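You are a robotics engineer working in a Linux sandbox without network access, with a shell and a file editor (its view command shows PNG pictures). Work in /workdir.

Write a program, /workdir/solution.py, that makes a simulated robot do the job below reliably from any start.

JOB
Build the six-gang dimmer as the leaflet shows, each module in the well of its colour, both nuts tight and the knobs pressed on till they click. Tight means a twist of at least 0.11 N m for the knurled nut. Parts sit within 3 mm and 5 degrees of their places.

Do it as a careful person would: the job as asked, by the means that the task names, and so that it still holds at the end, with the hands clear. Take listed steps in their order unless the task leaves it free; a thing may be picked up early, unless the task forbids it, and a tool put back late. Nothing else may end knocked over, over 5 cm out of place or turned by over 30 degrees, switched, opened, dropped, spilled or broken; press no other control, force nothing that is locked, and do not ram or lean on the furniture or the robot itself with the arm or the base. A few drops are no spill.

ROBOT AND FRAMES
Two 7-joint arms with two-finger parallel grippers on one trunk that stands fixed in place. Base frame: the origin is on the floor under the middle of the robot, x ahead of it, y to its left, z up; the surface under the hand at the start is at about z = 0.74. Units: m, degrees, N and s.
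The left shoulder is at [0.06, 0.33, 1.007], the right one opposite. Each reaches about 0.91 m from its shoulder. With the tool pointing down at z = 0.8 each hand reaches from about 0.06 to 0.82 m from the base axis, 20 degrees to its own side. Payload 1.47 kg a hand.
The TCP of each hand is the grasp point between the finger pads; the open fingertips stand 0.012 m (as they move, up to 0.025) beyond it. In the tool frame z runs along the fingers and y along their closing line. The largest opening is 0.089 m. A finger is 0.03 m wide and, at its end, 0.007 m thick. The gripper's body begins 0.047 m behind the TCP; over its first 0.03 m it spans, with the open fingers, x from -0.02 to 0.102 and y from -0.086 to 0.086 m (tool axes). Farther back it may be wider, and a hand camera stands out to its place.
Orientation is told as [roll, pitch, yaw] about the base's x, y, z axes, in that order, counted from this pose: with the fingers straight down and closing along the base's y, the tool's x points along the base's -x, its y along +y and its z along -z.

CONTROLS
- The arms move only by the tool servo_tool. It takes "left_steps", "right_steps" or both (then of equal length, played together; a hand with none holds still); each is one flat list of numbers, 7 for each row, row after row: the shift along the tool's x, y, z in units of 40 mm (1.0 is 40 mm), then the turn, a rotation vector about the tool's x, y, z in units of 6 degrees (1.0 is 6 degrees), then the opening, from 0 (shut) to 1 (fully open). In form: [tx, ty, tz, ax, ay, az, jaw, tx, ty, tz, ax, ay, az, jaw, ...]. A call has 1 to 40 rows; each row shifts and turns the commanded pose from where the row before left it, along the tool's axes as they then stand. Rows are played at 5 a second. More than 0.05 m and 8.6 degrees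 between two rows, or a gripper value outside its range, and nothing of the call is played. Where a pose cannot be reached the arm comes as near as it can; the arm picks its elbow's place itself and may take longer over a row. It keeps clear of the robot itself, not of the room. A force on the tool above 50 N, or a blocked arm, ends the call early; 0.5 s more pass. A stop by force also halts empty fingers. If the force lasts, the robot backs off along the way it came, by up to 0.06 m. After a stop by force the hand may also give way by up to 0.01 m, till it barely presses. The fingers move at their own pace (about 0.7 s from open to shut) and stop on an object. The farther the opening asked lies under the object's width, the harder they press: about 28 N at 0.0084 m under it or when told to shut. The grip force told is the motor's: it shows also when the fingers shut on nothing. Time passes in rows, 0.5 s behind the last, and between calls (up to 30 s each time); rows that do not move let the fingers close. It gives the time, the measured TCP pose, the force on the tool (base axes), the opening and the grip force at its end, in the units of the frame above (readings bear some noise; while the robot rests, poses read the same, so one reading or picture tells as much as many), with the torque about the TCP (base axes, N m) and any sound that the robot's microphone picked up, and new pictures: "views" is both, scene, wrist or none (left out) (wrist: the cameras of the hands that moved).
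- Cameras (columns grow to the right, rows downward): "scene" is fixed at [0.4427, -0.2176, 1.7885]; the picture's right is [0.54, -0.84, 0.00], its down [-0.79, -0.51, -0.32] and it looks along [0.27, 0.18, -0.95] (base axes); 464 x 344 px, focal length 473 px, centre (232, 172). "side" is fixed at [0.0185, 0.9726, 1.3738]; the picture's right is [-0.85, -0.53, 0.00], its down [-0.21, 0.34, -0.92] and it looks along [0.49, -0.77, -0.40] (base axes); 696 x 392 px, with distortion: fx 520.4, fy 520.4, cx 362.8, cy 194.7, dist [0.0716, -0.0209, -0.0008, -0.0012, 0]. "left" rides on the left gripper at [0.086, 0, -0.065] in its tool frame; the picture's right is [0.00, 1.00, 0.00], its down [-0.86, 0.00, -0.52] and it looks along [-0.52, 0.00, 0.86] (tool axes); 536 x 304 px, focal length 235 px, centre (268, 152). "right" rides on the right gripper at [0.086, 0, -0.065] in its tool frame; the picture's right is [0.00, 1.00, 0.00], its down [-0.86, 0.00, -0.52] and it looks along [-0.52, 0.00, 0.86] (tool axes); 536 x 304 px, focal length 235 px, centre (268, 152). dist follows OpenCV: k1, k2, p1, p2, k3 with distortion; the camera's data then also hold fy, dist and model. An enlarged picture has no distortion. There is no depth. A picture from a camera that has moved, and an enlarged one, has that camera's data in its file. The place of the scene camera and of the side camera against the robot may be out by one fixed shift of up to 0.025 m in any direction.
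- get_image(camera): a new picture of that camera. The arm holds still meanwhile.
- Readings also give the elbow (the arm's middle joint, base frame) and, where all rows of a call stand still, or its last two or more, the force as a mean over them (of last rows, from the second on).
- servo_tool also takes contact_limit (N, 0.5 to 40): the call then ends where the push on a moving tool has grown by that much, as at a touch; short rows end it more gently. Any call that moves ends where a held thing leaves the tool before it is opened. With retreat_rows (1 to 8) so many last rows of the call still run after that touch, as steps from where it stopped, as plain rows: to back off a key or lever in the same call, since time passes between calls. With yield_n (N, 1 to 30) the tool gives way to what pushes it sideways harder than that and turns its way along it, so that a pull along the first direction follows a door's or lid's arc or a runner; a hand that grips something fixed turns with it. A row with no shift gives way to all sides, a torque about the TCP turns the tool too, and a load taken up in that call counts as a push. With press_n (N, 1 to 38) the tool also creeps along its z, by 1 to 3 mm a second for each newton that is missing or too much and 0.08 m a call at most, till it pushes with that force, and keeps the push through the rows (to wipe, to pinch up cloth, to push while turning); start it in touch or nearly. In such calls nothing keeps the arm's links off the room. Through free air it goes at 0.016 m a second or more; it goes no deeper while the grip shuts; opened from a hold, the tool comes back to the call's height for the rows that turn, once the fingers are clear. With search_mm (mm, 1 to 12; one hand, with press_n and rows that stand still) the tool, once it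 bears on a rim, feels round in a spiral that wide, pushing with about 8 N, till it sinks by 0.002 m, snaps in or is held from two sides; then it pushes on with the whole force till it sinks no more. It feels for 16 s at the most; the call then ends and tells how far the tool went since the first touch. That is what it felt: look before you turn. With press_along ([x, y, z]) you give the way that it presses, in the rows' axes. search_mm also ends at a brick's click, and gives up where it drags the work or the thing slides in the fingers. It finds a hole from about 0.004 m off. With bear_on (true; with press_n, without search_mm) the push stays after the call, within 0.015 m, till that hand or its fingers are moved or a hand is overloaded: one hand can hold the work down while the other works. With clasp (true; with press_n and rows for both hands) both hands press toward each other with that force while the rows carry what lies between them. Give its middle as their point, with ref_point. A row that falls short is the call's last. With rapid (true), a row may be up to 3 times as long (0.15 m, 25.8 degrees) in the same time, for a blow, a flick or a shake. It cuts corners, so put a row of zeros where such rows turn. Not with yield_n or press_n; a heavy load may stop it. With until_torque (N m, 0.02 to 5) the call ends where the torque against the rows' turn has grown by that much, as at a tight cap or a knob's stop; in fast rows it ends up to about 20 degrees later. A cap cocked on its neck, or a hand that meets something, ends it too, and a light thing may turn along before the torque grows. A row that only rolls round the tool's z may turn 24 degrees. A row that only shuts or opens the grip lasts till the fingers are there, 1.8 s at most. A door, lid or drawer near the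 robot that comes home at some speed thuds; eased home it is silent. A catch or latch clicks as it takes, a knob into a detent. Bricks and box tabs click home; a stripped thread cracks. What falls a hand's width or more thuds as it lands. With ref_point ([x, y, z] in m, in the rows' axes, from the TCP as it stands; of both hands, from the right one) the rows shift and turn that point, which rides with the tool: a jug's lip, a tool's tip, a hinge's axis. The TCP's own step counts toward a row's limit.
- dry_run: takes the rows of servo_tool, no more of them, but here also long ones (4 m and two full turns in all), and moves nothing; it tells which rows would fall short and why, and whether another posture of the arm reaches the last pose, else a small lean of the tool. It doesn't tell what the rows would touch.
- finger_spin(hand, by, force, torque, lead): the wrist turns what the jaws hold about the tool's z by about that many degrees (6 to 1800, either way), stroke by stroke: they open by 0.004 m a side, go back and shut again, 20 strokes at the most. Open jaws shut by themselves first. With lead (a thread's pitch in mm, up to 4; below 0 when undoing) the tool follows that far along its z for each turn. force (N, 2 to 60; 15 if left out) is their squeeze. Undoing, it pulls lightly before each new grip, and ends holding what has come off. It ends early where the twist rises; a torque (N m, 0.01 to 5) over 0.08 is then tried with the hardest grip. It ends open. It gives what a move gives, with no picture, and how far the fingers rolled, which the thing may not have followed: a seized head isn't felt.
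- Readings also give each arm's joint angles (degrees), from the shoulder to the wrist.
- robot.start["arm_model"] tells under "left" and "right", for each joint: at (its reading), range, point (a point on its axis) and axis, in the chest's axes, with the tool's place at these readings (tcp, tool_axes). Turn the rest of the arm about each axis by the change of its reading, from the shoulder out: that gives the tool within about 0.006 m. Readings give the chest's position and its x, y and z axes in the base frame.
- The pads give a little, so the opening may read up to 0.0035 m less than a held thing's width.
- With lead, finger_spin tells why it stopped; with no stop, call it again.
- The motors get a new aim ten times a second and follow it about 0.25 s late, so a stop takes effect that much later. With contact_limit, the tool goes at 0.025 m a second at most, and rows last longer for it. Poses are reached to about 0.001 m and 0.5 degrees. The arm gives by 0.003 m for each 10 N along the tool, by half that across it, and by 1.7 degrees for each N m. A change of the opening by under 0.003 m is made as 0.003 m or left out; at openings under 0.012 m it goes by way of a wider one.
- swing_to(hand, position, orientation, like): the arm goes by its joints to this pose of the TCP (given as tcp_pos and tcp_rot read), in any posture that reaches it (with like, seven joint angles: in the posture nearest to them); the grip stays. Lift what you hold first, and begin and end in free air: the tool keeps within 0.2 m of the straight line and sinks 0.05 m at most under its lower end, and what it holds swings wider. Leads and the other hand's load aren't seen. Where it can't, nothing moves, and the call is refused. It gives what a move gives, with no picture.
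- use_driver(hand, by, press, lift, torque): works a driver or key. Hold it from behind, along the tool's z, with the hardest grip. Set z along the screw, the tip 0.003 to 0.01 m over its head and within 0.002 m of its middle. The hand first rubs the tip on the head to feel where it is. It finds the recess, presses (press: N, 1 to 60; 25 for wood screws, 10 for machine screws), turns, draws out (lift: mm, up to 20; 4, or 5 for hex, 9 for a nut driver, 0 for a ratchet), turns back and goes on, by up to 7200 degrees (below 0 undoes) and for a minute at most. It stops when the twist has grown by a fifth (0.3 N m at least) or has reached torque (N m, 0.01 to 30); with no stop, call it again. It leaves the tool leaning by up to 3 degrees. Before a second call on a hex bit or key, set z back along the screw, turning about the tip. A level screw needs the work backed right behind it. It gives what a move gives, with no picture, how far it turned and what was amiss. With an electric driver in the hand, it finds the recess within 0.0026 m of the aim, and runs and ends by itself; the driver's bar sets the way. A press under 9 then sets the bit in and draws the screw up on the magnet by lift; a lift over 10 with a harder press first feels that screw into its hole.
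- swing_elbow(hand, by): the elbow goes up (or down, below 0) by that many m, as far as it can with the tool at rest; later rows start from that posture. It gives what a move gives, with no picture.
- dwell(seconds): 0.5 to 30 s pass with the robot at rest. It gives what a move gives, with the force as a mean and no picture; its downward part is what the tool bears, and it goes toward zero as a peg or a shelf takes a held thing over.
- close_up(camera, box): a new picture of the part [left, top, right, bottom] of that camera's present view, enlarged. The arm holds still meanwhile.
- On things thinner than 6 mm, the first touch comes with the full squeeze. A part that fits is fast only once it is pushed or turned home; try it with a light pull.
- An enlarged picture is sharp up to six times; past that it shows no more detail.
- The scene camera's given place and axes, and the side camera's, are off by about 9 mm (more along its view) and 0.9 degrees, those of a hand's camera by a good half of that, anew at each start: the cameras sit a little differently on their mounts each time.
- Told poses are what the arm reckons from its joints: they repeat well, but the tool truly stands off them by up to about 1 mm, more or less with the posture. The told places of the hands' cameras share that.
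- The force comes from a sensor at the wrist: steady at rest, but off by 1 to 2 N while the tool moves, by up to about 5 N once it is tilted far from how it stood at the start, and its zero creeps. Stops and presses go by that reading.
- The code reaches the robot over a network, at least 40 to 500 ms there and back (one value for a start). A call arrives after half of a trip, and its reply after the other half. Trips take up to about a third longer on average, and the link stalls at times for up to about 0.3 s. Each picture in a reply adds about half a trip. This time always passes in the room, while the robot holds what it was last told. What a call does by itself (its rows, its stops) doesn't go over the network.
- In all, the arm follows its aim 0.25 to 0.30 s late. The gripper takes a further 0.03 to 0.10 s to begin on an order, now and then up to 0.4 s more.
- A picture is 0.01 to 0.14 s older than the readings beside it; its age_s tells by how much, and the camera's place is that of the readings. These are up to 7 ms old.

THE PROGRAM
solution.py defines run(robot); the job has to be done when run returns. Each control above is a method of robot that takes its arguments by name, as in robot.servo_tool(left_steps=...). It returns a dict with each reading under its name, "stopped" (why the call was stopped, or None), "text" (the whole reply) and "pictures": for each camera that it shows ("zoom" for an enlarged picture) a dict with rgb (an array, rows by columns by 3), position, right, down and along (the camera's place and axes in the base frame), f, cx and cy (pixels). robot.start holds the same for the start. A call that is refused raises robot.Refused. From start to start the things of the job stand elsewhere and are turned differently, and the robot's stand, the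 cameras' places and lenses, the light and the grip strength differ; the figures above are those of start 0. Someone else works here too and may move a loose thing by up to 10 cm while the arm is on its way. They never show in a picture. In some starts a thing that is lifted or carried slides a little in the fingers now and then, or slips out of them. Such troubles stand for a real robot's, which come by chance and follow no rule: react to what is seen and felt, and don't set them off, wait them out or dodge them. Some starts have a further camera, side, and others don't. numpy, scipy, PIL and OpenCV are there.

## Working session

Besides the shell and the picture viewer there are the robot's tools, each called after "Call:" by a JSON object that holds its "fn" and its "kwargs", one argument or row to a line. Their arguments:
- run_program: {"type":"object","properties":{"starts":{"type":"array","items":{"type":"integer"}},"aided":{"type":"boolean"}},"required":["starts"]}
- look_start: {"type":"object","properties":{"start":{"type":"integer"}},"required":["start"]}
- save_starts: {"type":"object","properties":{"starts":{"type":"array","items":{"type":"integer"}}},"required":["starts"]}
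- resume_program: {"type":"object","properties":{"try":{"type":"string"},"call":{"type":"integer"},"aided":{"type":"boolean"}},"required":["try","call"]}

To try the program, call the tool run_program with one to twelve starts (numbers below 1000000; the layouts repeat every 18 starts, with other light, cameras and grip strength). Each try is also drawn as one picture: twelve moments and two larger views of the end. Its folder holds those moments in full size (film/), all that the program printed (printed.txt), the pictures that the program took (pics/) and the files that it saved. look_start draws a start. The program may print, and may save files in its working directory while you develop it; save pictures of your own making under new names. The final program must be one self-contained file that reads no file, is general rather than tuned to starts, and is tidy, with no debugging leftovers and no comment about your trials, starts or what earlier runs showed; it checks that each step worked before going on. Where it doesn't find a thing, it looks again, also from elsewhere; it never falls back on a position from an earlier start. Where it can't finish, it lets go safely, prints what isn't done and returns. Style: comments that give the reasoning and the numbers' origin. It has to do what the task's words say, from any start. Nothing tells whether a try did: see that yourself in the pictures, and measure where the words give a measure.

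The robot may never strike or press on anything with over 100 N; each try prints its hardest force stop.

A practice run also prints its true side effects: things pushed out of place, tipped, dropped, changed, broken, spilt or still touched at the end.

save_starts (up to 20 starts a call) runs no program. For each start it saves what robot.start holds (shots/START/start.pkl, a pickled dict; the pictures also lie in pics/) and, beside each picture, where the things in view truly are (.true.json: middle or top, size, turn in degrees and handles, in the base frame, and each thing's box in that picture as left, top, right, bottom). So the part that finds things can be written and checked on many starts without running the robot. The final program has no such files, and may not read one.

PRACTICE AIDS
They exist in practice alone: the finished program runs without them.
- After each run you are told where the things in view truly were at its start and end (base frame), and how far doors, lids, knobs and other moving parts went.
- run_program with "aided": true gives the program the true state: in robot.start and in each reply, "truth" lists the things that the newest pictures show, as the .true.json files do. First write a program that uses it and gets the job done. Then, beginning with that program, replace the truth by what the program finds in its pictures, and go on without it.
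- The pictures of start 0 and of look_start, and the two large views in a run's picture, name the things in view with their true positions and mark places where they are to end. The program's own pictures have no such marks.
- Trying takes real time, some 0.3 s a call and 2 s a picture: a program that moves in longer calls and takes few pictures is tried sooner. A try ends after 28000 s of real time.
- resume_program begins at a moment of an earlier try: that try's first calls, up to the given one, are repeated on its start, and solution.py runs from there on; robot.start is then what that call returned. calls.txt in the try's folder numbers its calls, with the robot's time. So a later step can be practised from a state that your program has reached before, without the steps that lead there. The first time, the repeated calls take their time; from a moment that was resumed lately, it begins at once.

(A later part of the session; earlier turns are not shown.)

```bash
cd /workdir; cat src/p2_arm.py; cat src/p3_plan.py
```

```text
from p1_vision import *

# ------------------------------------------------------------------------------------ moving

class Link:
    """The robot's controls, with the newest readings and the sounds heard so far."""

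    def __init__(self, robot):
        self.robot, self.readings, self.sounds = robot, robot.start, []

    def call(self, control, **arguments):
        try:
            reply = getattr(self.robot, control)(**arguments)
        except self.robot.Refused as refusal:
            raise Setback(f"{control} was refused: {refusal}") from refusal
        if "time_s" in reply:
            self.readings = reply
        if reply.get("heard"):
            self.sounds.append(str(reply["heard"]))
        return reply


class Arm:
    """One arm with its gripper and camera."""

    TOOL_AT_ZERO = np.diag([-1.0, 1.0, -1.0])    # the tool's axes at roll, pitch and yaw 0

    def __init__(self, link, name):
        self.link, self.name, self.side = link, name, 1 if name == "left" else -1
        start = link.readings
        self.shoulder = np.add(start["chest position"], start["arm_model"][name]["point"][0])
        # Rows start from the commanded pose, which is not told; `aim` keeps track of it.
        self.aim, self.moves_since_doubt = self.measured, 0
        self.opening, self.parked = self.width, False
        self.held = None              # the pose of the held part in the tool's frame
        self.mount = np.zeros(6)      # the camera's true pose against its told one
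        self.box = None               # the box as this arm measures it, so that its own errors cancel
        self.lens = View(self, start["pictures"][name])
        self.camera = self.measured.inverse() @ self.lens.told

    def reading(self, key):
        return self.link.readings[f"{self.name}_{key}"]

    @property
    def measured(self):
        rotation = Rotation.from_euler("xyz", self.reading("tcp_rot"), degrees=True).as_matrix()
        return Pose(self.reading("tcp_pos"), rotation @ self.TOOL_AT_ZERO)

    @property
    def width(self):
        return self.reading("grip_width")

    @property
    def holding(self):
        """The fingers are told to go well under a part's width, and get there once it has slipped out."""
        return self.held is not None and self.width > self.opening + 0.003

    @property
    def folded(self):
        """Leaning far or working near can turn the upper arm or forearm over, toward its stop."""
        return max(abs(angle) for angle in self.reading("joint angles")[2:5:2]) > 110

    def outward(self, place):
        return bearing(place - self.shoulder)

    def facing(self, pose, roll=0.0):
        """The way the camera side faces, as the angle nearest to `roll` degrees off the arm's own line."""
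        near = self.outward(pose.place) + roll
        return near + wrap(bearing(pose.axes[:, 1]) + 90 - near)

    def stretch(self, pose):
        """From the shoulder to the wrist, which lies 0.247 behind the TCP and 0.076 off the tool's axis."""
        x, y, z = pose.inverse()(self.shoulder)
        return math.hypot(z + 0.247, math.hypot(x, y) - 0.076)

    def effort(self, pose):
        """How awkward it is to come down to the pose: about 0 to 3, infinite where the arm cannot.

        The straight arm is 0.649 long; past 130 degrees of roll the last joint nears its stop.
        """
        stretch = max(self.stretch(pose), self.stretch(pose.raised(0.06)))
        roll = abs(self.facing(pose) - self.outward(pose.place))
        return roll / 100 + max(0, stretch - 0.62) / 0.012 if stretch < 0.64 and roll < 130 else math.inf

    def within_reach(self, pose, limit=0.63):
        """The pose, drawn back toward the shoulder as far as needed."""
        for _ in range(10):
            pose = Pose(pose.place - max(0, self.stretch(pose) - limit) * heading(self.outward(pose.place)), pose.axes)
        return pose

    def path(self, start, end, step=0.045, turn_step=8.0):
        """Poses one row apart. The hand turns the way that keeps the last joint off its stops."""
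        first, last = self.facing(start), self.facing(end)
        attitude = turn(-first) @ start.axes
        tipping = rotation_vector(attitude.T @ turn(-last) @ end.axes)
        angle = math.hypot(last - first, math.degrees(np.linalg.norm(tipping)))
        count = max(1, math.ceil(max(np.linalg.norm(end.place - start.place) / step, angle / turn_step)))
        return [Pose(start.place + share * (end.place - start.place),
                     turn(first + share * (last - first)) @ attitude @ Rotation.from_rotvec(share * tipping).as_matrix())
                for share in np.arange(count + 1) / count]

    def play(self, poses, **options):
        """Send the rows from pose to pose; gives why they were stopped, or None."""
        rows = []
        for before, after in zip(poses, poses[1:]):
            step = before.inverse() @ after
            rows.append([*step.place / 0.04, *np.degrees(rotation_vector(step.axes)) / 6, self.opening / FULL_OPENING])
        for first in range(0, len(rows), 40):
            steps = {f"{self.name}_steps": np.ravel(rows[first:first + 40]).tolist()}
            stopped = self.link.call("servo_tool", **steps, **options)["stopped"]
            if stopped:
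                return stopped
        return None

    def doubt_aim(self):
        self.aim, self.moves_since_doubt = self.measured, 0

    def route(self, corners, step):
        """Poses one row apart through all the corners, bent inward where a straight line leaves the reach."""
        rough = [pose for start, end in zip(corners, corners[1:]) for pose in self.path(start, end, 0.9 * step)[1:]]
        rough = [corners[0]] + [self.within_reach(pose, 0.641) for pose in rough[:-1]] + [corners[-1]]
        return [corners[0]] + [pose for start, end in zip(rough, rough[1:]) for pose in self.path(start, end, step, 8.4)[1:]]

    def move(self, target, step=0.045, via=()):
        """Go to the target through free air; three still rows let the arm's ringing of 1 mm die down."""
        for attempt in range(3):
            stopped = self.play(self.route([self.aim, *(() if attempt else via), target], step) + [target] * 3)
            if stopped:
                self.doubt_aim()
                raise Setback(stopped)
            error = target.change_to(self.measured)
            if np.linalg.norm(error[:3]) < 0.004 and np.linalg.norm(error[3:]) < 0.025:
                # The tool scatters round its aim by half a millimetre, so only the mean error is believed.
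                self.moves_since_doubt += 1
                self.aim = target.nudged(error * max(0.15, 1 / (1 + self.moves_since_doubt)))
                return
            self.doubt_aim()
        raise Setback(f"the {self.name} hand does not get to {np.round(target.place, 3)}")

    def settle(self, target, tolerance=0.0003):
        """Trim the pose till it reads true: each small move scatters anew."""
        for _ in range(6):
            error = target.change_to(self.measured)
            if np.linalg.norm(error[:3]) < tolerance and np.linalg.norm(error[3:]) < 10 * tolerance:
                return
            self.play([self.aim, self.aim.nudged(-0.6 * error)])
            self.aim = target

    def touch(self, target, limit=4.0, step=0.002):
        """Go slowly toward the target until something is felt; tells whether it was."""
        start = self.aim
        stopped = self.play(self.path(start, target, step), contact_limit=limit)
        way = target.place - start.place
        share = (self.measured.place - start.place) @ way / (way @ way) if stopped else 1
        self.aim = Pose(start.place + share * way, target.axes)
        return bool(stopped)

    def press(self, force, rows=1, **options):
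        """Push straight down with that force."""
        self.play([self.aim] * (rows + 1), press_n=force, press_along=(-UP @ self.aim.axes).tolist(), **options)
        self.doubt_aim()

    def set_jaws(self, opening):
        self.opening = min(max(opening, 0), FULL_OPENING)
        self.play([self.aim] * 3)

    def spin(self, by, torque):
        """Screw on what lies between the jaws (M5: 0.8 mm a turn); gives the angle rolled and whether it got tight."""
        facing, last_joint = self.facing(self.aim), self.reading("joint angles")[6]
        reply = self.link.call("finger_spin", hand=self.name, by=by, force=15, torque=torque, lead=0.8)
        self.opening = self.width
        self.doubt_aim()
        # The last stroke can end anywhere; roll the open hand back the way it came.
        roll = self.side * (self.reading("joint angles")[6] - last_joint)
        back = -roll - wrap(self.facing(self.aim) - facing - roll)
        shares = np.linspace(0, 1, math.ceil(abs(back) / 20) + 1)
        poses = [Pose(self.aim.place, turn(share * back) @ self.aim.axes) for share in shares]
        self.play(poses)
        self.aim = poses[-1]
        return reply["fingers rolled"], "twist" in (reply["stopped"] or "")

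    def swing(self, target):
        """Go by the joints, into the plain posture: elbow up and wrist not folded over."""
        outward = self.outward(target.place)
        like = [-self.side * outward, 0, 0, 95, 0, 60, self.side * (self.facing(target) - outward)]
        angles = Rotation.from_matrix(target.axes @ self.TOOL_AT_ZERO).as_euler("xyz", degrees=True)
        self.link.call("swing_to", hand=self.name, position=target.place.tolist(), orientation=angles.tolist(), like=like)
        self.aim, self.moves_since_doubt = target, 5

    def view(self, place=None, radius=None):
        """A picture: all that the camera sees, or enlarged to `radius` round a place."""
        if place is None:
            picture = self.link.call("get_image", camera=self.name)["pictures"][self.name]
        else:
            self.lens.told = self.measured @ self.camera
            size = np.array(self.lens.rgb.shape[1::-1])
            half = size * np.clip(radius * self.lens.scale(place) / size[1], 1 / 12, 1 / 2)    # sharp up to six times
            middle = np.clip(self.lens.project(place), half, size - half)
            box = [round(float(value)) for value in (*(middle - half), *(middle + half))]
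            picture = self.link.call("close_up", camera=self.name, box=box)["pictures"]["zoom"]
        return View(self, picture)
from p2_arm import *

# ---------------------------------------------------------------------------------- planning

def block(xs, ys, zs, spacing):
    """Points that fill a block."""
    axes = [np.linspace(low, high, math.ceil((high - low) / spacing) + 1) for low, high in (xs, ys, zs)]
    return np.stack(np.meshgrid(*axes), -1).reshape(-1, 3)


HAND_BODY = np.vstack([
    block((-0.02, 0.102), (-0.086, 0.086), (-0.077, -0.047), 0.016),     # as the robot's data give it
    block((-0.06, 0.105), (-0.06, 0.06), (-0.16, -0.072), 0.02),         # motor and camera
    block((-0.135, 0.045), (-0.06, 0.06), (-0.31, -0.19), 0.03),         # the wrist's last joints
])


class Grip:
    """A way to hold a part of that width, with the fingers' lowest corner `height` over its foot.

    `tool` is the tool's pose in a frame at the foot whose x is the way the hand faces. `facings`
    count from the part's own x. `inserts` tells whether the part can be fitted with this grip.
    """

    def __init__(self, width, height, lean=0, shift=0.0, facings=range(0, 360, 15), inserts=False, cost=0):
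        self.width, self.lean, self.facings, self.inserts = width, lean, facings, inserts
        self.opening = width + 0.012
        self.cost = cost + lean / 20 + abs(shift) / 0.007
        axes, tip = tool_axes(0, lean), fingertip(width)
        # The more the finger leans, the nearer to its corner the part has to be for the pad to cover it.
        place = -axes @ (shift - 0.015 * min(1, lean / 45), 0, tip)
        place[2] = height - (axes @ (-0.015, 0, tip))[2]
        self.tool = Pose(place, axes)
        finger = np.vstack([block((-0.015, 0.015), (self.opening / 2, self.opening / 2 + thickness), (tip - far, tip - near), spacing)
                            for thickness, near, far, spacing in ((0.007, 0, 0.008, 0.005), (0.012, 0.008, 0.038, 0.008),
                                                                  (0.036, 0.038, 0.075, 0.012))])
        self.points = np.vstack([finger, finger * (1, -1, 1), HAND_BODY])

    def at(self, place, facing):
        return Pose(place, turn(facing)) @ self.tool


def grips(width, height, inserting_lean, **options):
    """Upright first; each 10 degrees of lean add some 40 mm of reach, and a shift gets past a neighbour."""
    ways = [(0, 0.0), (0, 0.007), (0, -0.007), (10, 0.0), (20, 0.0), (35, 0.0), (45, 0.0), (55, 0.0)]
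    return [Grip(width, height, lean, shift, inserts=lean <= inserting_lean, **options) for lean, shift in ways]


# In the box there is room for the fingers only at a module's ends, and above the wells' 9 mm walls.
# Its sides, or at the very edge of the reach its shaft, will do to fetch it nearer.
# A nut is spun about the tool's axis, so it is fitted upright.
GRIPS = {
    "module": grips(0.038, 0.016, 20, facings=(0, 180)) + grips(0.027, 0.016, -1, facings=(90, 270))
    + [Grip(0.006, 0.037, lean, cost=2) for lean in (20, 45, 55)],
    "knob": grips(0.024, 0.004, 20),
    "nut": grips(0.018, 0.002, 0),
}
# The plate is wider than the hand opens: a corner of each finger goes 5 mm into its two middle holes.
PLATE_GRIP = Grip(0.051, -0.005, 45, facings=(0, 180))

# Solids are upright prisms: (middle, half length, half width, rounding, top) in their owner's frame.
SOLIDS = {
    "module": [((0, 0), 0.0135, 0.019, 0, 0.03), ((0, 0), 0, 0, 0.005, 0.045)],
    "knob": [((0, 0), 0, 0, 0.012, 0.016)],
    "nut": [((0, 0), 0, 0, 0.009, 0.0135)],
    "plate": [((0, 0), PLATE_SIZE / 2, PLATE_SIZE / 2, 0, 0)],
    "rest": [((0, 0), 0.057, 0.05, 0, 0)],
    # Walls, what is fitted inside, lugs, and the conduit's stub (at either of its two possible places).
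    "box": [((0, 0), 0.069, 0.069, 0, 0.031), ((0, 0), 0.07, 0.042, 0, 0.051), ((0, 0), 0.091, 0.011, 0, 0.002),
            ((-0.03, -0.075), 0.011, 0.01, 0, 0.024), ((0.03, 0.075), 0.011, 0.01, 0, 0.024)],
}


def distance(points, things):
    """How near the points come to any of the (kind, pose) things."""
    nearest = 1.0
    for kind, pose in things:
        local = pose.inverse()(points)
        for middle, half_length, half_width, rounding, top in SOLIDS[kind]:
            beside = np.linalg.norm(np.maximum(abs(local[:, :2] - middle) - (half_length, half_width), 0), axis=1)
            nearest = np.hypot(np.maximum(beside - rounding, 0), np.maximum(local[:, 2] - top, 0)).min(initial=nearest)
    return nearest


class Slot:
    """A part's place in the dimmer: where its foot comes to rest in the box's frame as it is set on."""

    def __init__(self, kind, foot, colour=None):
        self.kind, self.foot, self.colour, self.done = kind, foot, colour, False

    def takes(self, part):
        return (self.kind, self.colour) == (part.kind, part.colour)

    def seat(self, arm, facing):
        return arm.box @ Pose(self.foot, turn(facing))


class Plan:
    """Which arm takes a part and how, and into which slot (facing `landing` from the box's x), if any."""

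    def __init__(self, cost, arm, part, grip, facing, slot=None, landing=None):
        self.cost, self.arm, self.part, self.grip, self.facing = cost, arm, part, grip, facing
        self.slot, self.landing = slot, landing

    @property
    def tool(self):
        return self.grip.at(self.part.place, self.facing)


def landings(arm, grip, slots):
    """(effort, slot, facing) of the ways to the slots; the fingers have room only between the two rows."""
    ways = [(arm.effort(slot.seat(arm, facing) @ grip.tool), slot, facing) for slot in slots for facing in (0, 180)]
    return [way for way in ways if grip.inserts and way[0] < math.inf]


class Bench:
    """What is known to stand on the table."""

    def __init__(self):
        self.fixtures, self.parts, self.leaflet = {}, [], None

    def leaflet_distance(self, points):
        """The leaflet leans back by 30 degrees and is 0.27 high; its place is known to about 12 mm."""
        if self.leaflet is None:
            return 1.0
        pose, width = self.leaflet
        x, y, z = pose.inverse()(points).T
        return np.max([z * 0.5 - x * 0.866, abs(y) - width / 2, z - 0.27], 0).min() - 0.012

    def clearance(self, points, without=()):
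        things = [thing for thing in self.fixtures.items() if thing[0] not in without]
        things += [(part.kind, part.pose) for part in self.parts if part not in without]
        return min(distance(points[points[:, 2] < CARRY_HEIGHT], things), self.leaflet_distance(points))

    def note(self, view):
        """Take in the parts that a wide view shows on the open table."""
        for seen in detect_parts(view):
            spot = seen.place[None]
            if seen.slant > 1 or distance(spot, self.fixtures.items()) < 0.007 or self.leaflet_distance(spot) < -0.01:
                continue
            known = min(self.parts, key=lambda part: apart(part.place, seen.place), default=None)
            if known is None or apart(known.place, seen.place) > (0.026 if known.kind == "module" else 0.018):
                self.parts.append(seen)
            elif (known.kind, known.colour) == (seen.kind, seen.colour):
                if seen.slant < max(known.slant, 0.6):
                    known.pose, known.slant = seen.pose, seen.slant
            elif known.kind == "knob":      # half hidden, a module's or nut's bright top passes for one
                self.parts[self.parts.index(known)] = seen

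    def plan(self, arms, parts, slots):
        """The cheapest way to take one of the parts that keeps 2 mm from all else, or None."""
        options = []
        for arm, part in itertools.product(arms, parts):
            for grip in GRIPS[part.kind]:
                # A part that this grip cannot fit is first set down at a better place, which takes as long again.
                ways = landings(arm, grip, [slot for slot in slots if slot.takes(part)])
                cost, slot, landing = min(ways, key=lambda way: way[0], default=(4, None, None))
                cost += grip.cost + 3 * part.failures + 0.5 * arm.parked
                for facing in np.add(grip.facings, part.pose.yaw):
                    effort = arm.effort(grip.at(part.place, facing))
                    if effort < math.inf:
                        options.append(Plan(cost + effort, arm, part, grip, facing, slot, landing))
        best = None
        for option in sorted(options, key=lambda option: option.cost):
            if best and option.cost > best.cost:
                break
            clearance = self.clearance(option.tool(option.grip.points), [option.part])
            option.cost += max(0, 0.007 - clearance) / 0.002
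            if clearance > 0.002 and (best is None or option.cost < best.cost):
                best = option
        return best

    def free_spot(self, plan, taker):
        """Place and facing, nearest to where the part was, to set it down for `taker` to take it upright."""
        arm, origin = plan.arm, plan.part.place
        roll = wrap(plan.facing - arm.outward(origin))
        spots = sorted(block((0.4, 0.74), (-0.5, 0.5), (TABLE, TABLE), 0.02), key=lambda spot: apart(spot, origin))
        for room, spot in itertools.product((0.06, 0.04), spots):
            if 0.4 < apart(spot, taker.shoulder) < 0.64 and self.clearance(spot[None]) > room \
                    and apart(spot, arm.box.place) > 0.1 + room:
                for facing in arm.outward(spot) + np.array([roll, 0, 45, -45]):
                    tool = plan.grip.at(spot, facing)
                    if arm.effort(tool) < math.inf and self.clearance(tool(plan.grip.points)) > 0.008:
                        return spot, facing
        raise Setback("there is no free spot on the table")
```

```bash
cd /workdir; cat src/p4_job.py
```

```text
from p3_plan import *

# ----------------------------------------------------------------------------------- the job

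# Heights from the wells' floors: where a part's foot comes to rest when set on, and where it
# would stop if it missed (a well's wall, a stud's tip, a shaft's tip).
SET_ON = {"module": -0.0005, "nut": 0.038, "knob": 0.035}
ENTRY = {"module": 0.009, "nut": 0.0417, "knob": 0.045}


class Job:
    def __init__(self, robot):
        self.link = Link(robot)
        self.arms = [Arm(self.link, name) for name in ("left", "right")]
        self.bench = Bench()
        self.slots = []
        self.surveys = 0
        self.plate_fitted = False

    # --- getting about

    def rise(self, arm):
        """Straight up, till the fingers and what they hold pass over everything."""
        lowest = arm.aim([(x, 0, fingertip(arm.width)) for x in (-0.015, 0.015)])[:, 2].min()
        if arm.held:
            lowest = min(lowest, (arm.aim @ arm.held).place[2])
        if lowest < CARRY_HEIGHT - 0.004:
            arm.move(arm.aim.raised(CARRY_HEIGHT - lowest), step=0.015)

    def travel(self, arm, target):
        """To a pose above the kit, round the leaflet if need be, with the other arm out of the way."""
        for other in self.arms:
            if other is not arm and not other.parked:
                self.park(other)
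        if arm.folded and not arm.held:
            self.park(arm)
        self.rise(arm)
        arm.parked = False
        for back in (0, 0.05, 0.1, 0.15, 0.2):
            corners = [Pose(pose.place - (back, 0, 0), pose.axes) for pose in (arm.aim, target)]
            if back == 0.2 or all(self.bench.leaflet_distance(pose(HAND_BODY)) > 0.002 for pose in arm.path(*corners)[1:-1]):
                arm.move(target, via=corners if back else ())
                return

    def park(self, arm):
        home = Pose((0.42, 0.45 * arm.side, 1.0), tool_axes(0))
        if not arm.parked and arm.aim.place[2] < 1.0:
            self.rise(arm)
            arm.move(arm.within_reach(Pose(arm.aim.place - (max(0, arm.aim.place[0] - 0.6), 0, 0), arm.aim.axes).raised(0.08)))
        arm.swing(home)
        arm.parked = True

    def look(self, arm, place, facing, lean, where):
        """Bring the hand to where it has `place` at that point of its own frame."""
        axes = tool_axes(facing, lean)
        self.travel(arm, arm.within_reach(Pose(place - axes @ where, axes)))

    # --- finding things

    def survey(self):
        """Wide views of all the table from straight above; each survey takes other viewpoints."""
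        shift_x, shift_y = ((0, 0), (0.11, 0.1), (0.04, -0.09))[self.surveys % 3]
        self.surveys += 1
        views = []
        for arm in self.arms:
            arm.opening = 0.02
            for x, y in ((0.41, 0.15), (0.73, 0.12), (0.73, 0.4), (0.41, 0.42)):
                place = (min(x + shift_x, 0.76), arm.side * (y + shift_y), 1.0)
                self.travel(arm, arm.within_reach(Pose(place, tool_axes(0, CAMERA_PITCH))))
                views.append(arm.view())
        return views

    def calibrate(self, arm, box):
        """Find the camera's mount error and the box together, from views all round the hand's axis."""
        arm.opening, sightings = 0.06, []
        for roll, lean, depth in ((0, CAMERA_PITCH, 0.13), (100, 0, 0.14), (100, 0, 0.24), (20, 0, 0.14),
                                  (-110, 0, 0.24), (-60, 0, 0.22), (-60, 0, 0.13)):
            self.look(arm, box.place, arm.outward(box.place) + arm.side * roll, lean, (0, 0, depth))
            view = arm.view(box.place, 0.085)
            score, rough = detect_box(view)
            if score > 0.05:
                rough = Pose(rough.place, turn(box.yaw + wrap(rough.yaw - box.yaw, 180)))
                pose, quality = fit("box", view, rough, (0.01, 0.01, 0.01, 0.02, 0.02, 0.1), 0.008)
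                if quality > 0.75:
                    sightings.append((view, pose))
        if len(sightings) < 5:
            raise Setback("the box is not seen well enough")
        mount, box, unexplained = solve_mount(sightings, box)
        if unexplained > 0.0008:
            raise Setback("the views of the box disagree")
        arm.mount, arm.box = mount, box
        return [view for view, _ in sightings]

    def learn_bench(self):
        """Find the box and the colours of its wells, the plate, the leaflet and the parts."""
        views = self.survey()
        score, plate = max(map(detect_plate, views), key=lambda found: found[0])
        if score < 0.4:
            raise Setback("the plate is not in view")
        self.bench.leaflet = detect_leaflet(views, plate)
        boxes = [found for found in map(detect_box, views) if apart(found[1].place, plate.place) > 0.1]
        score, box = max(boxes, key=lambda found: found[0], default=(0, None))
        if score < 0.08:
            raise Setback("the box is not in view")
        box_views = [view for arm in self.arms[::-1] for view in self.calibrate(arm, box)]
        colours = [max(COLOURS, key=lambda name: sum(
            sample(view.colour(name), view.project(view.arm.box(well))[None, None]).item() for view in box_views))
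            for well in WELLS]
        # Now that the cameras are calibrated the same pictures give true places.
        plate = max(map(detect_plate, views), key=lambda found: found[0])[1]
        self.bench.fixtures = {"box": self.arms[0].box, "plate": plate, "rest": plate}
        self.bench.leaflet = detect_leaflet(views, plate)
        for view in views:
            self.bench.note(view)
        self.slots = [Slot("module", well + UP * SET_ON["module"], colour) for well, colour in zip(WELLS, colours)]
        self.slots += [Slot(kind, place + UP * SET_ON[kind]) for kind, places in (("nut", STUDS), ("knob", WELLS)) for place in places]

    def recount(self):
        """Find all loose parts anew."""
        views, self.bench.parts = self.survey(), []
        for view in views:
            self.bench.note(view)

    def inspect(self, plan):
        """Look at the part from near by, and at its neighbours: someone may have moved any of them."""
        arm, part = plan.arm, plan.part
        arm.opening = plan.grip.opening
        self.look(arm, part.place, plan.facing, min(plan.grip.lean, 35), (0.02, 0, 0.12))
        self.bench.note(arm.view())
        view = arm.view(part.place + UP * 0.015, 0.036)
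        module = part.kind == "module"
        start = match_module(view, part.colour, part.place)[1] if module else part.pose
        pose, quality = fit(part.kind, view, start, (0.005, 0.005, 0, 0, 0, 0.1 * module), 0.005)
        if quality < 0.5:
            self.bench.parts.remove(part)
            raise Setback(f"there is no {part.kind} at {np.round(part.place[:2], 2)}")
        part.pose, part.slant = pose, 0.0

    # --- handling

    def take(self, plan):
        arm, grip = plan.arm, plan.grip
        arm.opening = grip.opening
        self.travel(arm, plan.tool.raised(CARRY_HEIGHT - TABLE))
        if arm.touch(plan.tool, limit=5, step=0.004):
            raise Setback(f"the fingers met something beside the {plan.part.kind}")
        arm.set_jaws(grip.width - 0.01)       # 8.4 mm under its width give the full squeeze
        if not grip.width - 0.004 < arm.width < grip.width + 0.002:
            raise Setback(f"the fingers did not find the {plan.part.kind}")
        x, _, z = arm.measured.inverse()(plan.part.place)      # the fingers have centred it along y
        arm.held = Pose((x, 0, z), grip.tool.axes.T)

    def release(self, arm, room=0.007):
        arm.held = None
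        arm.set_jaws(arm.width + room)
        self.rise(arm)

    def set_down(self, plan, taker):
        """Put the held part on a free spot of the table."""
        arm, part = plan.arm, plan.part
        spot, facing = self.bench.free_spot(plan, taker)
        tool = Pose(spot, turn(facing)) @ arm.held.inverse()
        self.travel(arm, tool.raised(CARRY_HEIGHT - TABLE))
        arm.touch(tool.raised(0.008), step=0.004) or arm.touch(tool.raised(-0.002), limit=3)
        part.pose = Pose(spot, turn(part.pose.yaw + facing - plan.facing))
        self.bench.parts.append(part)
        self.release(arm, 0.012)

    def see_held(self, arm, kind, spread, radius):
        """Measure how the part sits in the fingers: it may have slid."""
        view = arm.view((arm.measured @ arm.held)((0, 0, 0.012)), radius)
        tool = arm.measured
        pose, quality = fit(kind, view, tool @ arm.held, spread, 0.005)
        if quality < 0.4:
            raise Setback(f"the {kind} is not seen in the fingers")
        arm.held = tool.inverse() @ pose

    def insert(self, plan):
        """Set the held part into its well, or onto its stud or shaft."""
        arm, kind = plan.arm, plan.slot.kind
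        seat, lead_in = plan.slot.seat(arm, plan.landing), ENTRY[kind] - SET_ON[kind]
        self.travel(arm, seat.raised(CARRY_HEIGHT - seat.place[2]) @ arm.held.inverse())
        self.see_held(arm, kind, (0.003, 0.0003, 0.0002, 0, 0, 0), 0.028)
        tool = seat @ arm.held.inverse()
        arm.move(tool.raised(CARRY_HEIGHT - seat.place[2]))
        arm.touch(tool.raised(lead_in + 0.004), step=0.004) or arm.touch(tool.raised(-0.003), step=0.0015)
        if arm.measured.place[2] > tool.place[2] + lead_in / 2:
            arm.press(8, search_mm=3)
        if arm.measured.place[2] > tool.place[2] + lead_in / 2:
            raise Setback(f"the {kind} does not go in")

    def feel_top(self, arm, place, facing, lean):
        """Set the shut fingertips on the top expected at `place`; gives how much higher it is."""
        tool = Grip(0, 0, lean).at(place, facing)
        self.rise(arm)
        arm.opening = 0
        arm.move(tool.raised(CARRY_HEIGHT - place[2] + 0.004))
        arm.set_jaws(0)
        if not arm.touch(tool.raised(-0.004), limit=3, step=0.0015):
            raise Setback("nothing is felt where the part was set on")
        return tool

    def seat_module(self, plan):
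        self.release(plan.arm, 0.006)
        self.check_module(plan.slot, plan.arm.view(plan.slot.seat(plan.arm, 0)((0, 0, 0.03)), 0.03))

    def check_module(self, slot, view):
        seat = slot.seat(view.arm, 0)
        pose, quality = fit("module", view, seat, (0.002, 0.002, 0.0002, 0, 0, 0.05), 0.004)
        if quality < 0.5 or apart(pose.place, seat.place) > 0.003:
            raise Setback(f"no {slot.colour} module is seen in its well")

    def tighten_nut(self, plan):
        """Run the nut down its 5.5 mm of thread (some seven turns) and tighten it."""
        arm = plan.arm
        face = plan.slot.seat(arm, plan.landing).raised(PLATE_SEAT - SET_ON["nut"])
        arm.held, total = None, 0
        for by in (360, 1800, 1800, 1800, 1800):
            rolled, tight = arm.spin(by, 0.13)
            total += rolled
            # The hand lags behind the sinking nut, so go on with the fingertips just over the plate.
            arm.touch(face @ Grip(0.018, 0.0025).tool, step=0.001)
            if tight:
                break
        # The twist asked is felt a little early; 0.19 N m is about where the pads start to slip.
        if not (tight and arm.spin(90, 0.19)[1]):
            raise Setback("the nut does not get tight")
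        tool = self.feel_top(arm, face((0, 0, 0.0135)), face.yaw, 0)
        if abs(arm.measured.place[2] - tool.place[2]) > 0.002:
            raise Setback("the nut is not down on the plate")

    def click_knob(self, plan):
        """The click takes about 18 N, at which the knob slides in the grip: so push on its top."""
        arm = plan.arm
        top = plan.slot.seat(arm, plan.landing).raised(0.016)
        heard = len(self.link.sounds)
        self.release(arm)
        self.feel_top(arm, top.place, top.yaw, plan.grip.lean)
        for force in (26, 36):
            arm.press(force, rows=8)
            if len(self.link.sounds) > heard:
                return
        raise Setback("the knob does not click")

    def handle(self, parts, slots):
        """Bring the handiest of the parts into one of the slots, or else nearer to them."""
        plan = self.bench.plan(self.arms, parts, slots)
        if plan is None:
            self.recount()
            raise Setback("no part that is needed could be taken; looked over the table again")
        arm, part = plan.arm, plan.part
        part.failures += 1
        self.inspect(plan)
        plan = self.bench.plan([arm], [part], slots)
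        if plan is None:
            raise Setback(f"there is no room to grip the {part.kind}")
        self.take(plan)
        self.bench.parts.remove(part)
        if not plan.slot:
            own = [slot for slot in slots if slot.takes(part)]
            takers = [each for each in self.arms if any(landings(each, grip, own) for grip in GRIPS[part.kind])]
            self.set_down(plan, arm if arm in takers or not takers or plan.grip.lean > 20 else takers[0])
            part.failures -= 1
            return
        try:
            self.insert(plan)
        except Setback:
            if arm.holding:
                self.set_down(plan, arm)
            raise
        {"module": self.seat_module, "nut": self.tighten_nut, "knob": self.click_knob}[part.kind](plan)
        plan.slot.done = True

    def open_slots(self, kind):
        return [slot for slot in self.slots if slot.kind == kind and not slot.done]

    def fit_next(self, kind):
        slots = self.open_slots(kind)
        self.handle([part for part in self.bench.parts if any(slot.takes(part) for slot in slots)], slots)

    def under_plate(self):
        """Parts so near the box that the fitted plate would overhang the fingers' way to them."""
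        return [part for part in self.bench.parts if part.kind != "module"
                and abs(self.bench.fixtures["box"].inverse()(part.place)[:2]).max() < PLATE_SIZE / 2 + 0.018]

    def see_plate(self, arm, facing):
        """The plate's full pose, from a new look at where it was last."""
        last = self.bench.fixtures["plate"]
        arm.opening = 0.053
        self.look(arm, last.place, facing, 45, (-0.043, 0, 0.15))
        score, rough = detect_plate(arm.view(), last.place[2])
        if score < 0.4:
            raise Setback("the plate is not in view")
        view = arm.view(rough.place, 0.11)
        rough = Pose(rough.place, turn(facing + wrap(rough.yaw - facing, 180)))
        pose, quality = fit("plate", view, rough, (0.005, 0.005, 0.005, 0.01, 0.01, 0.1))
        self.bench.fixtures["plate"] = pose if quality > 0.5 else rough
        if quality < 0.5:
            raise Setback("the plate is not seen well enough")
        return pose

    def fit_plate(self):
        plate, grip = self.bench.fixtures["plate"], PLATE_GRIP
        ways = [(arm.effort(grip.at(plate.place, plate.yaw + facing)) + arm.effort(grip.at(arm.box((0, 0, 0.05)), arm.box.yaw + landing)),
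                 arm, plate.yaw + facing, landing) for arm in self.arms for facing in grip.facings for landing in grip.facings]
        _, arm, facing, landing = min(ways, key=lambda way: way[0])
        plate = self.see_plate(arm, facing)
        tool = plate @ grip.tool
        self.travel(arm, tool.raised(0.035))
        arm.touch(tool.raised(0.008), step=0.004)
        arm.settle(tool.raised(0.008))
        # The corners bottom in the holes 6.2 mm deep; they need a little play there to close in.
        if not arm.touch(tool.raised(-0.004), limit=2.5, step=0.001) or arm.measured.place[2] > tool.place[2] + 0.002:
            raise Setback("the fingers did not find the plate's holes")
        arm.move(arm.aim.raised(0.0012))
        arm.set_jaws(0.04)
        if not 0.044 < arm.width < 0.051:
            raise Setback("the fingers did not grip the plate")
        arm.held = arm.measured.inverse() @ plate
        arm.move(arm.aim.raised(0.045), step=0.01)
        seat = arm.box @ Pose(UP * PLATE_SEAT, turn(landing))
        self.travel(arm, seat.raised(0.045) @ arm.held.inverse())
        self.see_held(arm, "plate", (0.002, 0.002, 0.002, 0.03, 0.03, 0.03), 0.07)
        # The corners meet the middle shafts' tips 17.5 mm over the seat; from there the plate drops onto the studs.
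        tool = seat.raised(0.0185) @ arm.held.inverse()
        arm.touch(tool, step=0.003)
        arm.settle(tool)
        self.bench.fixtures["plate"] = seat
        self.release(arm, 0.005)
        plate = self.see_plate(arm, seat.yaw)
        if np.linalg.norm(plate.place - seat.place) > 0.003 or plate.tilt > 1.5:
            raise Setback("the plate is not seated")
        self.plate_fitted = True

    # --- the whole

    def next_step(self):
        """What the leaflet has next, or None when all is done."""
        if not self.slots:
            return self.learn_bench
        if self.open_slots("module"):
            return lambda: self.fit_next("module")
        if not self.plate_fitted:
            return (lambda: self.handle(self.under_plate(), [])) if self.under_plate() else self.fit_plate
        for kind in ("nut", "knob"):
            if self.open_slots(kind):
                return lambda: self.fit_next(kind)
        return None

    def let_go(self):
        """Empty the hands where they are, and lift them clear."""
        for arm in self.arms:
            if not arm.parked:
                self.release(arm)

    def build(self):
        for arm in self.arms:
            self.park(arm)
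        setbacks = 0
        while (step := self.next_step()) and setbacks < 6:
            try:
                step()
            except Setback as setback:
                print(f"{self.link.readings['time_s']:.0f} s: {setback}")
                setbacks += 1
                dropped = any(arm.held for arm in self.arms)
                self.let_go()
                if dropped:
                    self.recount()
        for arm in self.arms:
            self.park(arm)
        left = [" ".join(filter(None, (slot.colour, slot.kind))) for slot in self.slots if not slot.done]
        left += [] if self.plate_fitted else ["faceplate"]
        print("Not fitted: " + ", ".join(left) if left else "The dimmer is built.")


def run(robot):
    Job(robot).build()
```

```bash
cd /workdir; cat dev/hooks.py; cat dev/build.py; cat dev/lg.sh; cat dev/off.py; cat dev/show.py; ls runs
```

```text
# ---- development hooks
import pickle, traceback, functools, time
LOG, PICS, STACK, STATE = [], [], [], {}
def _r(v, n=1, k=1000): return np.round(np.asarray(v, float) * k, n).tolist()
def log(*a):
    LOG.append('%6.1f %s %s' % (STATE['link'].readings['time_s'] if 'link' in STATE else 0, '/'.join(STACK[-2:]), ' '.join(str(x) for x in a)))
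def _trace(cls, name):
    f = getattr(cls, name)
    @functools.wraps(f)
    def g(*a, **k):
        STACK.append(name)
        try: return f(*a, **k)
        except Setback as e:
            if not getattr(e, 'seen', 0): log('SETBACK', e); e.seen = 1
            raise
        finally: STACK.pop()
    setattr(cls, name, g)
for _n, _f in list(vars(Job).items()):
    if callable(_f) and _n not in ('__init__', 'build', 'next_step', 'open_slots', 'under_plate', 'fit_next'): _trace(Job, _n)
_call = Link.call
def call(self, control, **k):
    STATE['link'] = self
    r = _call(self, control, **k)
    if r.get('truth'): STATE['truth'] = r['truth']
    if 'time_s' in r and control != 'get_image':
        h = k.get('hand') or ('left' if 'left_steps' in k else 'right')
        extra = [l[:230] for l in r['text'].split('\n') if not l.startswith(('time_s', 'left_', 'right_', 'chest', 'truth')) and 'joints allow' not in l]
        o = {a: b for a, b in k.items() if not a.endswith('steps') and a not in ('hand', 'like', 'position', 'orientation', 'press_along')}
        log('#%d' % STATE.get('n', 0), h[0], control[:5], len(k.get(h + '_steps', ())) // 7, o or '', _r(r[h + '_tcp_pos']), r[h + '_tcp_rot'], 'F', r[h + '_force'], 'w', _r(r[h + '_grip_width']), [round(q) for q in r[h + '_joint angles']], extra or '')
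    STATE['n'] = STATE.get('n', 0) + 1
    return r
Link.call = call
_vinit = View.__init__
def vinit(self, arm, picture):
    _vinit(self, arm, picture); self.index = len(PICS)
    d = {k: v for k, v in picture.items() if k != 'rgb'}
    d.update(png=cv2.imencode('.png', np.asarray(picture['rgb'])[..., ::-1])[1], tag='/'.join(STACK), hand=arm.name, tcp=(arm.measured.place, arm.measured.axes), width=arm.width,
             truth=STATE.get('truth'), held=arm.held and (arm.held.place, arm.held.axes), time=arm.link.readings['time_s'], fits=[])
    PICS.append(d)
    if hasattr(arm, 'camera'): d['slip'] = (arm.measured @ arm.camera).change_to(self.told)
View.__init__ = vinit
_fit = fit
def fit(kind, view, start, spread, reach=0.003):
    p, q = _fit(kind, view, start, spread, reach); d = start.inverse() @ p
    PICS[view.index]['fits'].append(dict(kind=kind, start=(start.place, start.axes), pose=(p.place, p.axes), q=q))
    log('FIT', view.index, kind, 'q %.2f' % q, _r(p.place), 'yaw %.1f' % p.yaw, 'd', _r(d.place), _r(np.degrees(rotation_vector(d.axes)), 1, 1)); return p, q
_solve = solve_mount
def solve_mount(s, box):
    m, b, e = _solve(s, box); log('MOUNT', _r(m[:3]), _r(np.degrees(m[3:]), 2, 1), 'box', _r(b.place), '%.2f' % b.yaw, 'rms', _r(e, 2), len(s)); return m, b, e
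_plan = Bench.plan
def plan(self, arms, parts, slots):
    p = _plan(self, arms, parts, slots)
    if len(arms) > 1: log('PARTS', [(q.kind[0] + (q.colour or ' ')[0].strip(), *_r(q.place[:2], 0)) for q in self.parts])
    if p: log('PLAN', p.arm.name, p.part.kind, p.part.colour, _r(p.part.place[:2]), 'lean', p.grip.lean, 'w', p.grip.width, 'facing %.0f cost %.1f' % (p.facing, p.cost), 'clear', _r(self.clearance(p.tool(p.grip.points), [p.part])), p.slot and _r(p.slot.foot[:2]), p.landing)
    return p
Bench.plan = plan
_park = Job.park
def park(self, arm):
    if self.link.readings['time_s'] > 1500 and not STATE.get('over'): STATE['over'] = 1; raise TimeoutError
    return _park(self, arm)
Job.park = park
def main(job): job.build()
def run(robot):
    job = None
    try:
        job = Job(robot); main(job)
    except Exception: print(traceback.format_exc()[-1500:])
    finally:
        open('log.txt', 'w').write('\n'.join(LOG) + '\n')
        arms = {a.name: dict(mount=a.mount, camera=(a.camera.place, a.camera.axes), box=a.box and (a.box.place, a.box.axes)) for a in job.arms} if job else {}
        pickle.dump(dict(pics=PICS, arms=arms, truth=robot.start.get('truth')), open('data.pkl', 'wb'))
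        print('t=%.0f cpu=%.0f pics=%d' % (STATE['link'].readings['time_s'], time.process_time(), len(PICS)))
"""build.py [dev [extra.py]] : joins src/p*.py into solution.py"""
import sys,glob,re
parts=[re.sub(r'^from p\d\w* import \*\n','',open(f).read(),flags=re.M).strip('\n') for f in sorted(glob.glob('/workdir/src/p*.py'))]
s='\n\n\n'.join(parts)+'\n'
if len(sys.argv)>1:
    s+='\n\n'+open('/workdir/dev/hooks.py').read()
    for f in sys.argv[2:]: s+='\n\n'+open(f).read()
open('/workdir/solution.py','w').write(s); compile(s,'solution.py','exec'); print(len(s.split('\n')),'lines')
#!/bin/bash
# lg.sh run t0 t1 [width]
awk -v a=$2 -v b=$3 '$1>=a && $1<=b' /workdir/runs/$1/log.txt | sed -E "s/\[(-?[0-9]+, ){6}-?[0-9]+\] //; s/'contact_limit'/cl/; s/, /,/g; s/servo/s/; s/stopped in row ([0-9]+) \((left|right) hand\): the force on the tool changed by as much as.*/TOUCH \1/; s/ +/ /g" | grep -v PARTS | cut -c1-${4:-200}
import sys; sys.path.insert(0,'/workdir/src'); sys.path.insert(0,'/workdir/dev')
from p4_job import *; from dl import *
np.set_printoptions(precision=2,suppress=True,linewidth=200)
KIND={'dimmer module':'module','knurled nut':'nut','dimmer knob':'knob','faceplate':'plate'}
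class FA(Arm):
    measured=None; width=0.02
    def __init__(s,name):
        s.name=name; s.side=1 if name=='left' else -1; s.shoulder=np.array([0.06,0.33*s.side,1.007]); s.mount=np.zeros(6); s.box=None; s.parked=False; s.held=None
def mk(p,arms,w=None):
    a=arms[p['hand']]; a.measured=Pose(*p['tcp']); a.width=p.get('width',w); return View(a,p)
def loadrun(d):
    D=load(d if d.startswith('/') else '/workdir/runs/'+d); arms={h:FA(h) for h in('left','right')}
    for h,a in D.get('arms',{}).items():
        arms[h].mount=a['mount']; arms[h].camera=Pose(*a['camera']); arms[h].box=a['box'] and Pose(*a['box'])
    return D,arms
def draw(v,kind,pose,img=None,col=(0,255,255)):
    im=(v.rgb if img is None else img).clip(0,255).astype(np.uint8).copy(); P,N,_=outline(v,SHAPES[kind][1],pose)
    for u in v.project(pose(P)): cv2.circle(im,(int(u[0]*16),int(u[1]*16)),14,col,-1,cv2.LINE_AA,4)
    return im
"""show.py run cols scale idx... : pictures with their fits (start red, result cyan)"""
from off import *
D,arms=loadrun(sys.argv[1]); ims=[]
for i in map(int,sys.argv[4:]):
    p=D['pics'][i]; m=arms[p['hand']].mount
    if 'calibrate' in p['tag']: arms[p['hand']].mount=np.zeros(6)
    v=mk(p,arms); im=p['rgb'].astype(np.float32)
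    for f in p['fits']: im=draw(v,f['kind'],Pose(*f['pose']),draw(v,f['kind'],Pose(*f['start']),im,(255,0,255)))
    im=np.uint8(im); cv2.putText(im,'%d %s %s'%(i,p['tag'][-22:],[round(float(f['q']),2) for f in p['fits']]),(3,14),0,0.5,(255,255,0),1,cv2.LINE_AA); ims.append(im); arms[p['hand']].mount=m
sheet(ims,int(sys.argv[2]),sc=float(sys.argv[3]))
002_start0
003_start0
004_start0
005_start0
007_start0
008_start0
009_start0
010_start0
011_start0
012_start0
013_start0
014_start0
015_start0
016_start0
017_start0
018_start0
019_start1
019_start2
019_start6
020_start0
020_start13
020_start16
020_start3
021_start13
022_start0
022_start12
022_start16
022_start2
022_start3
022_start8
```

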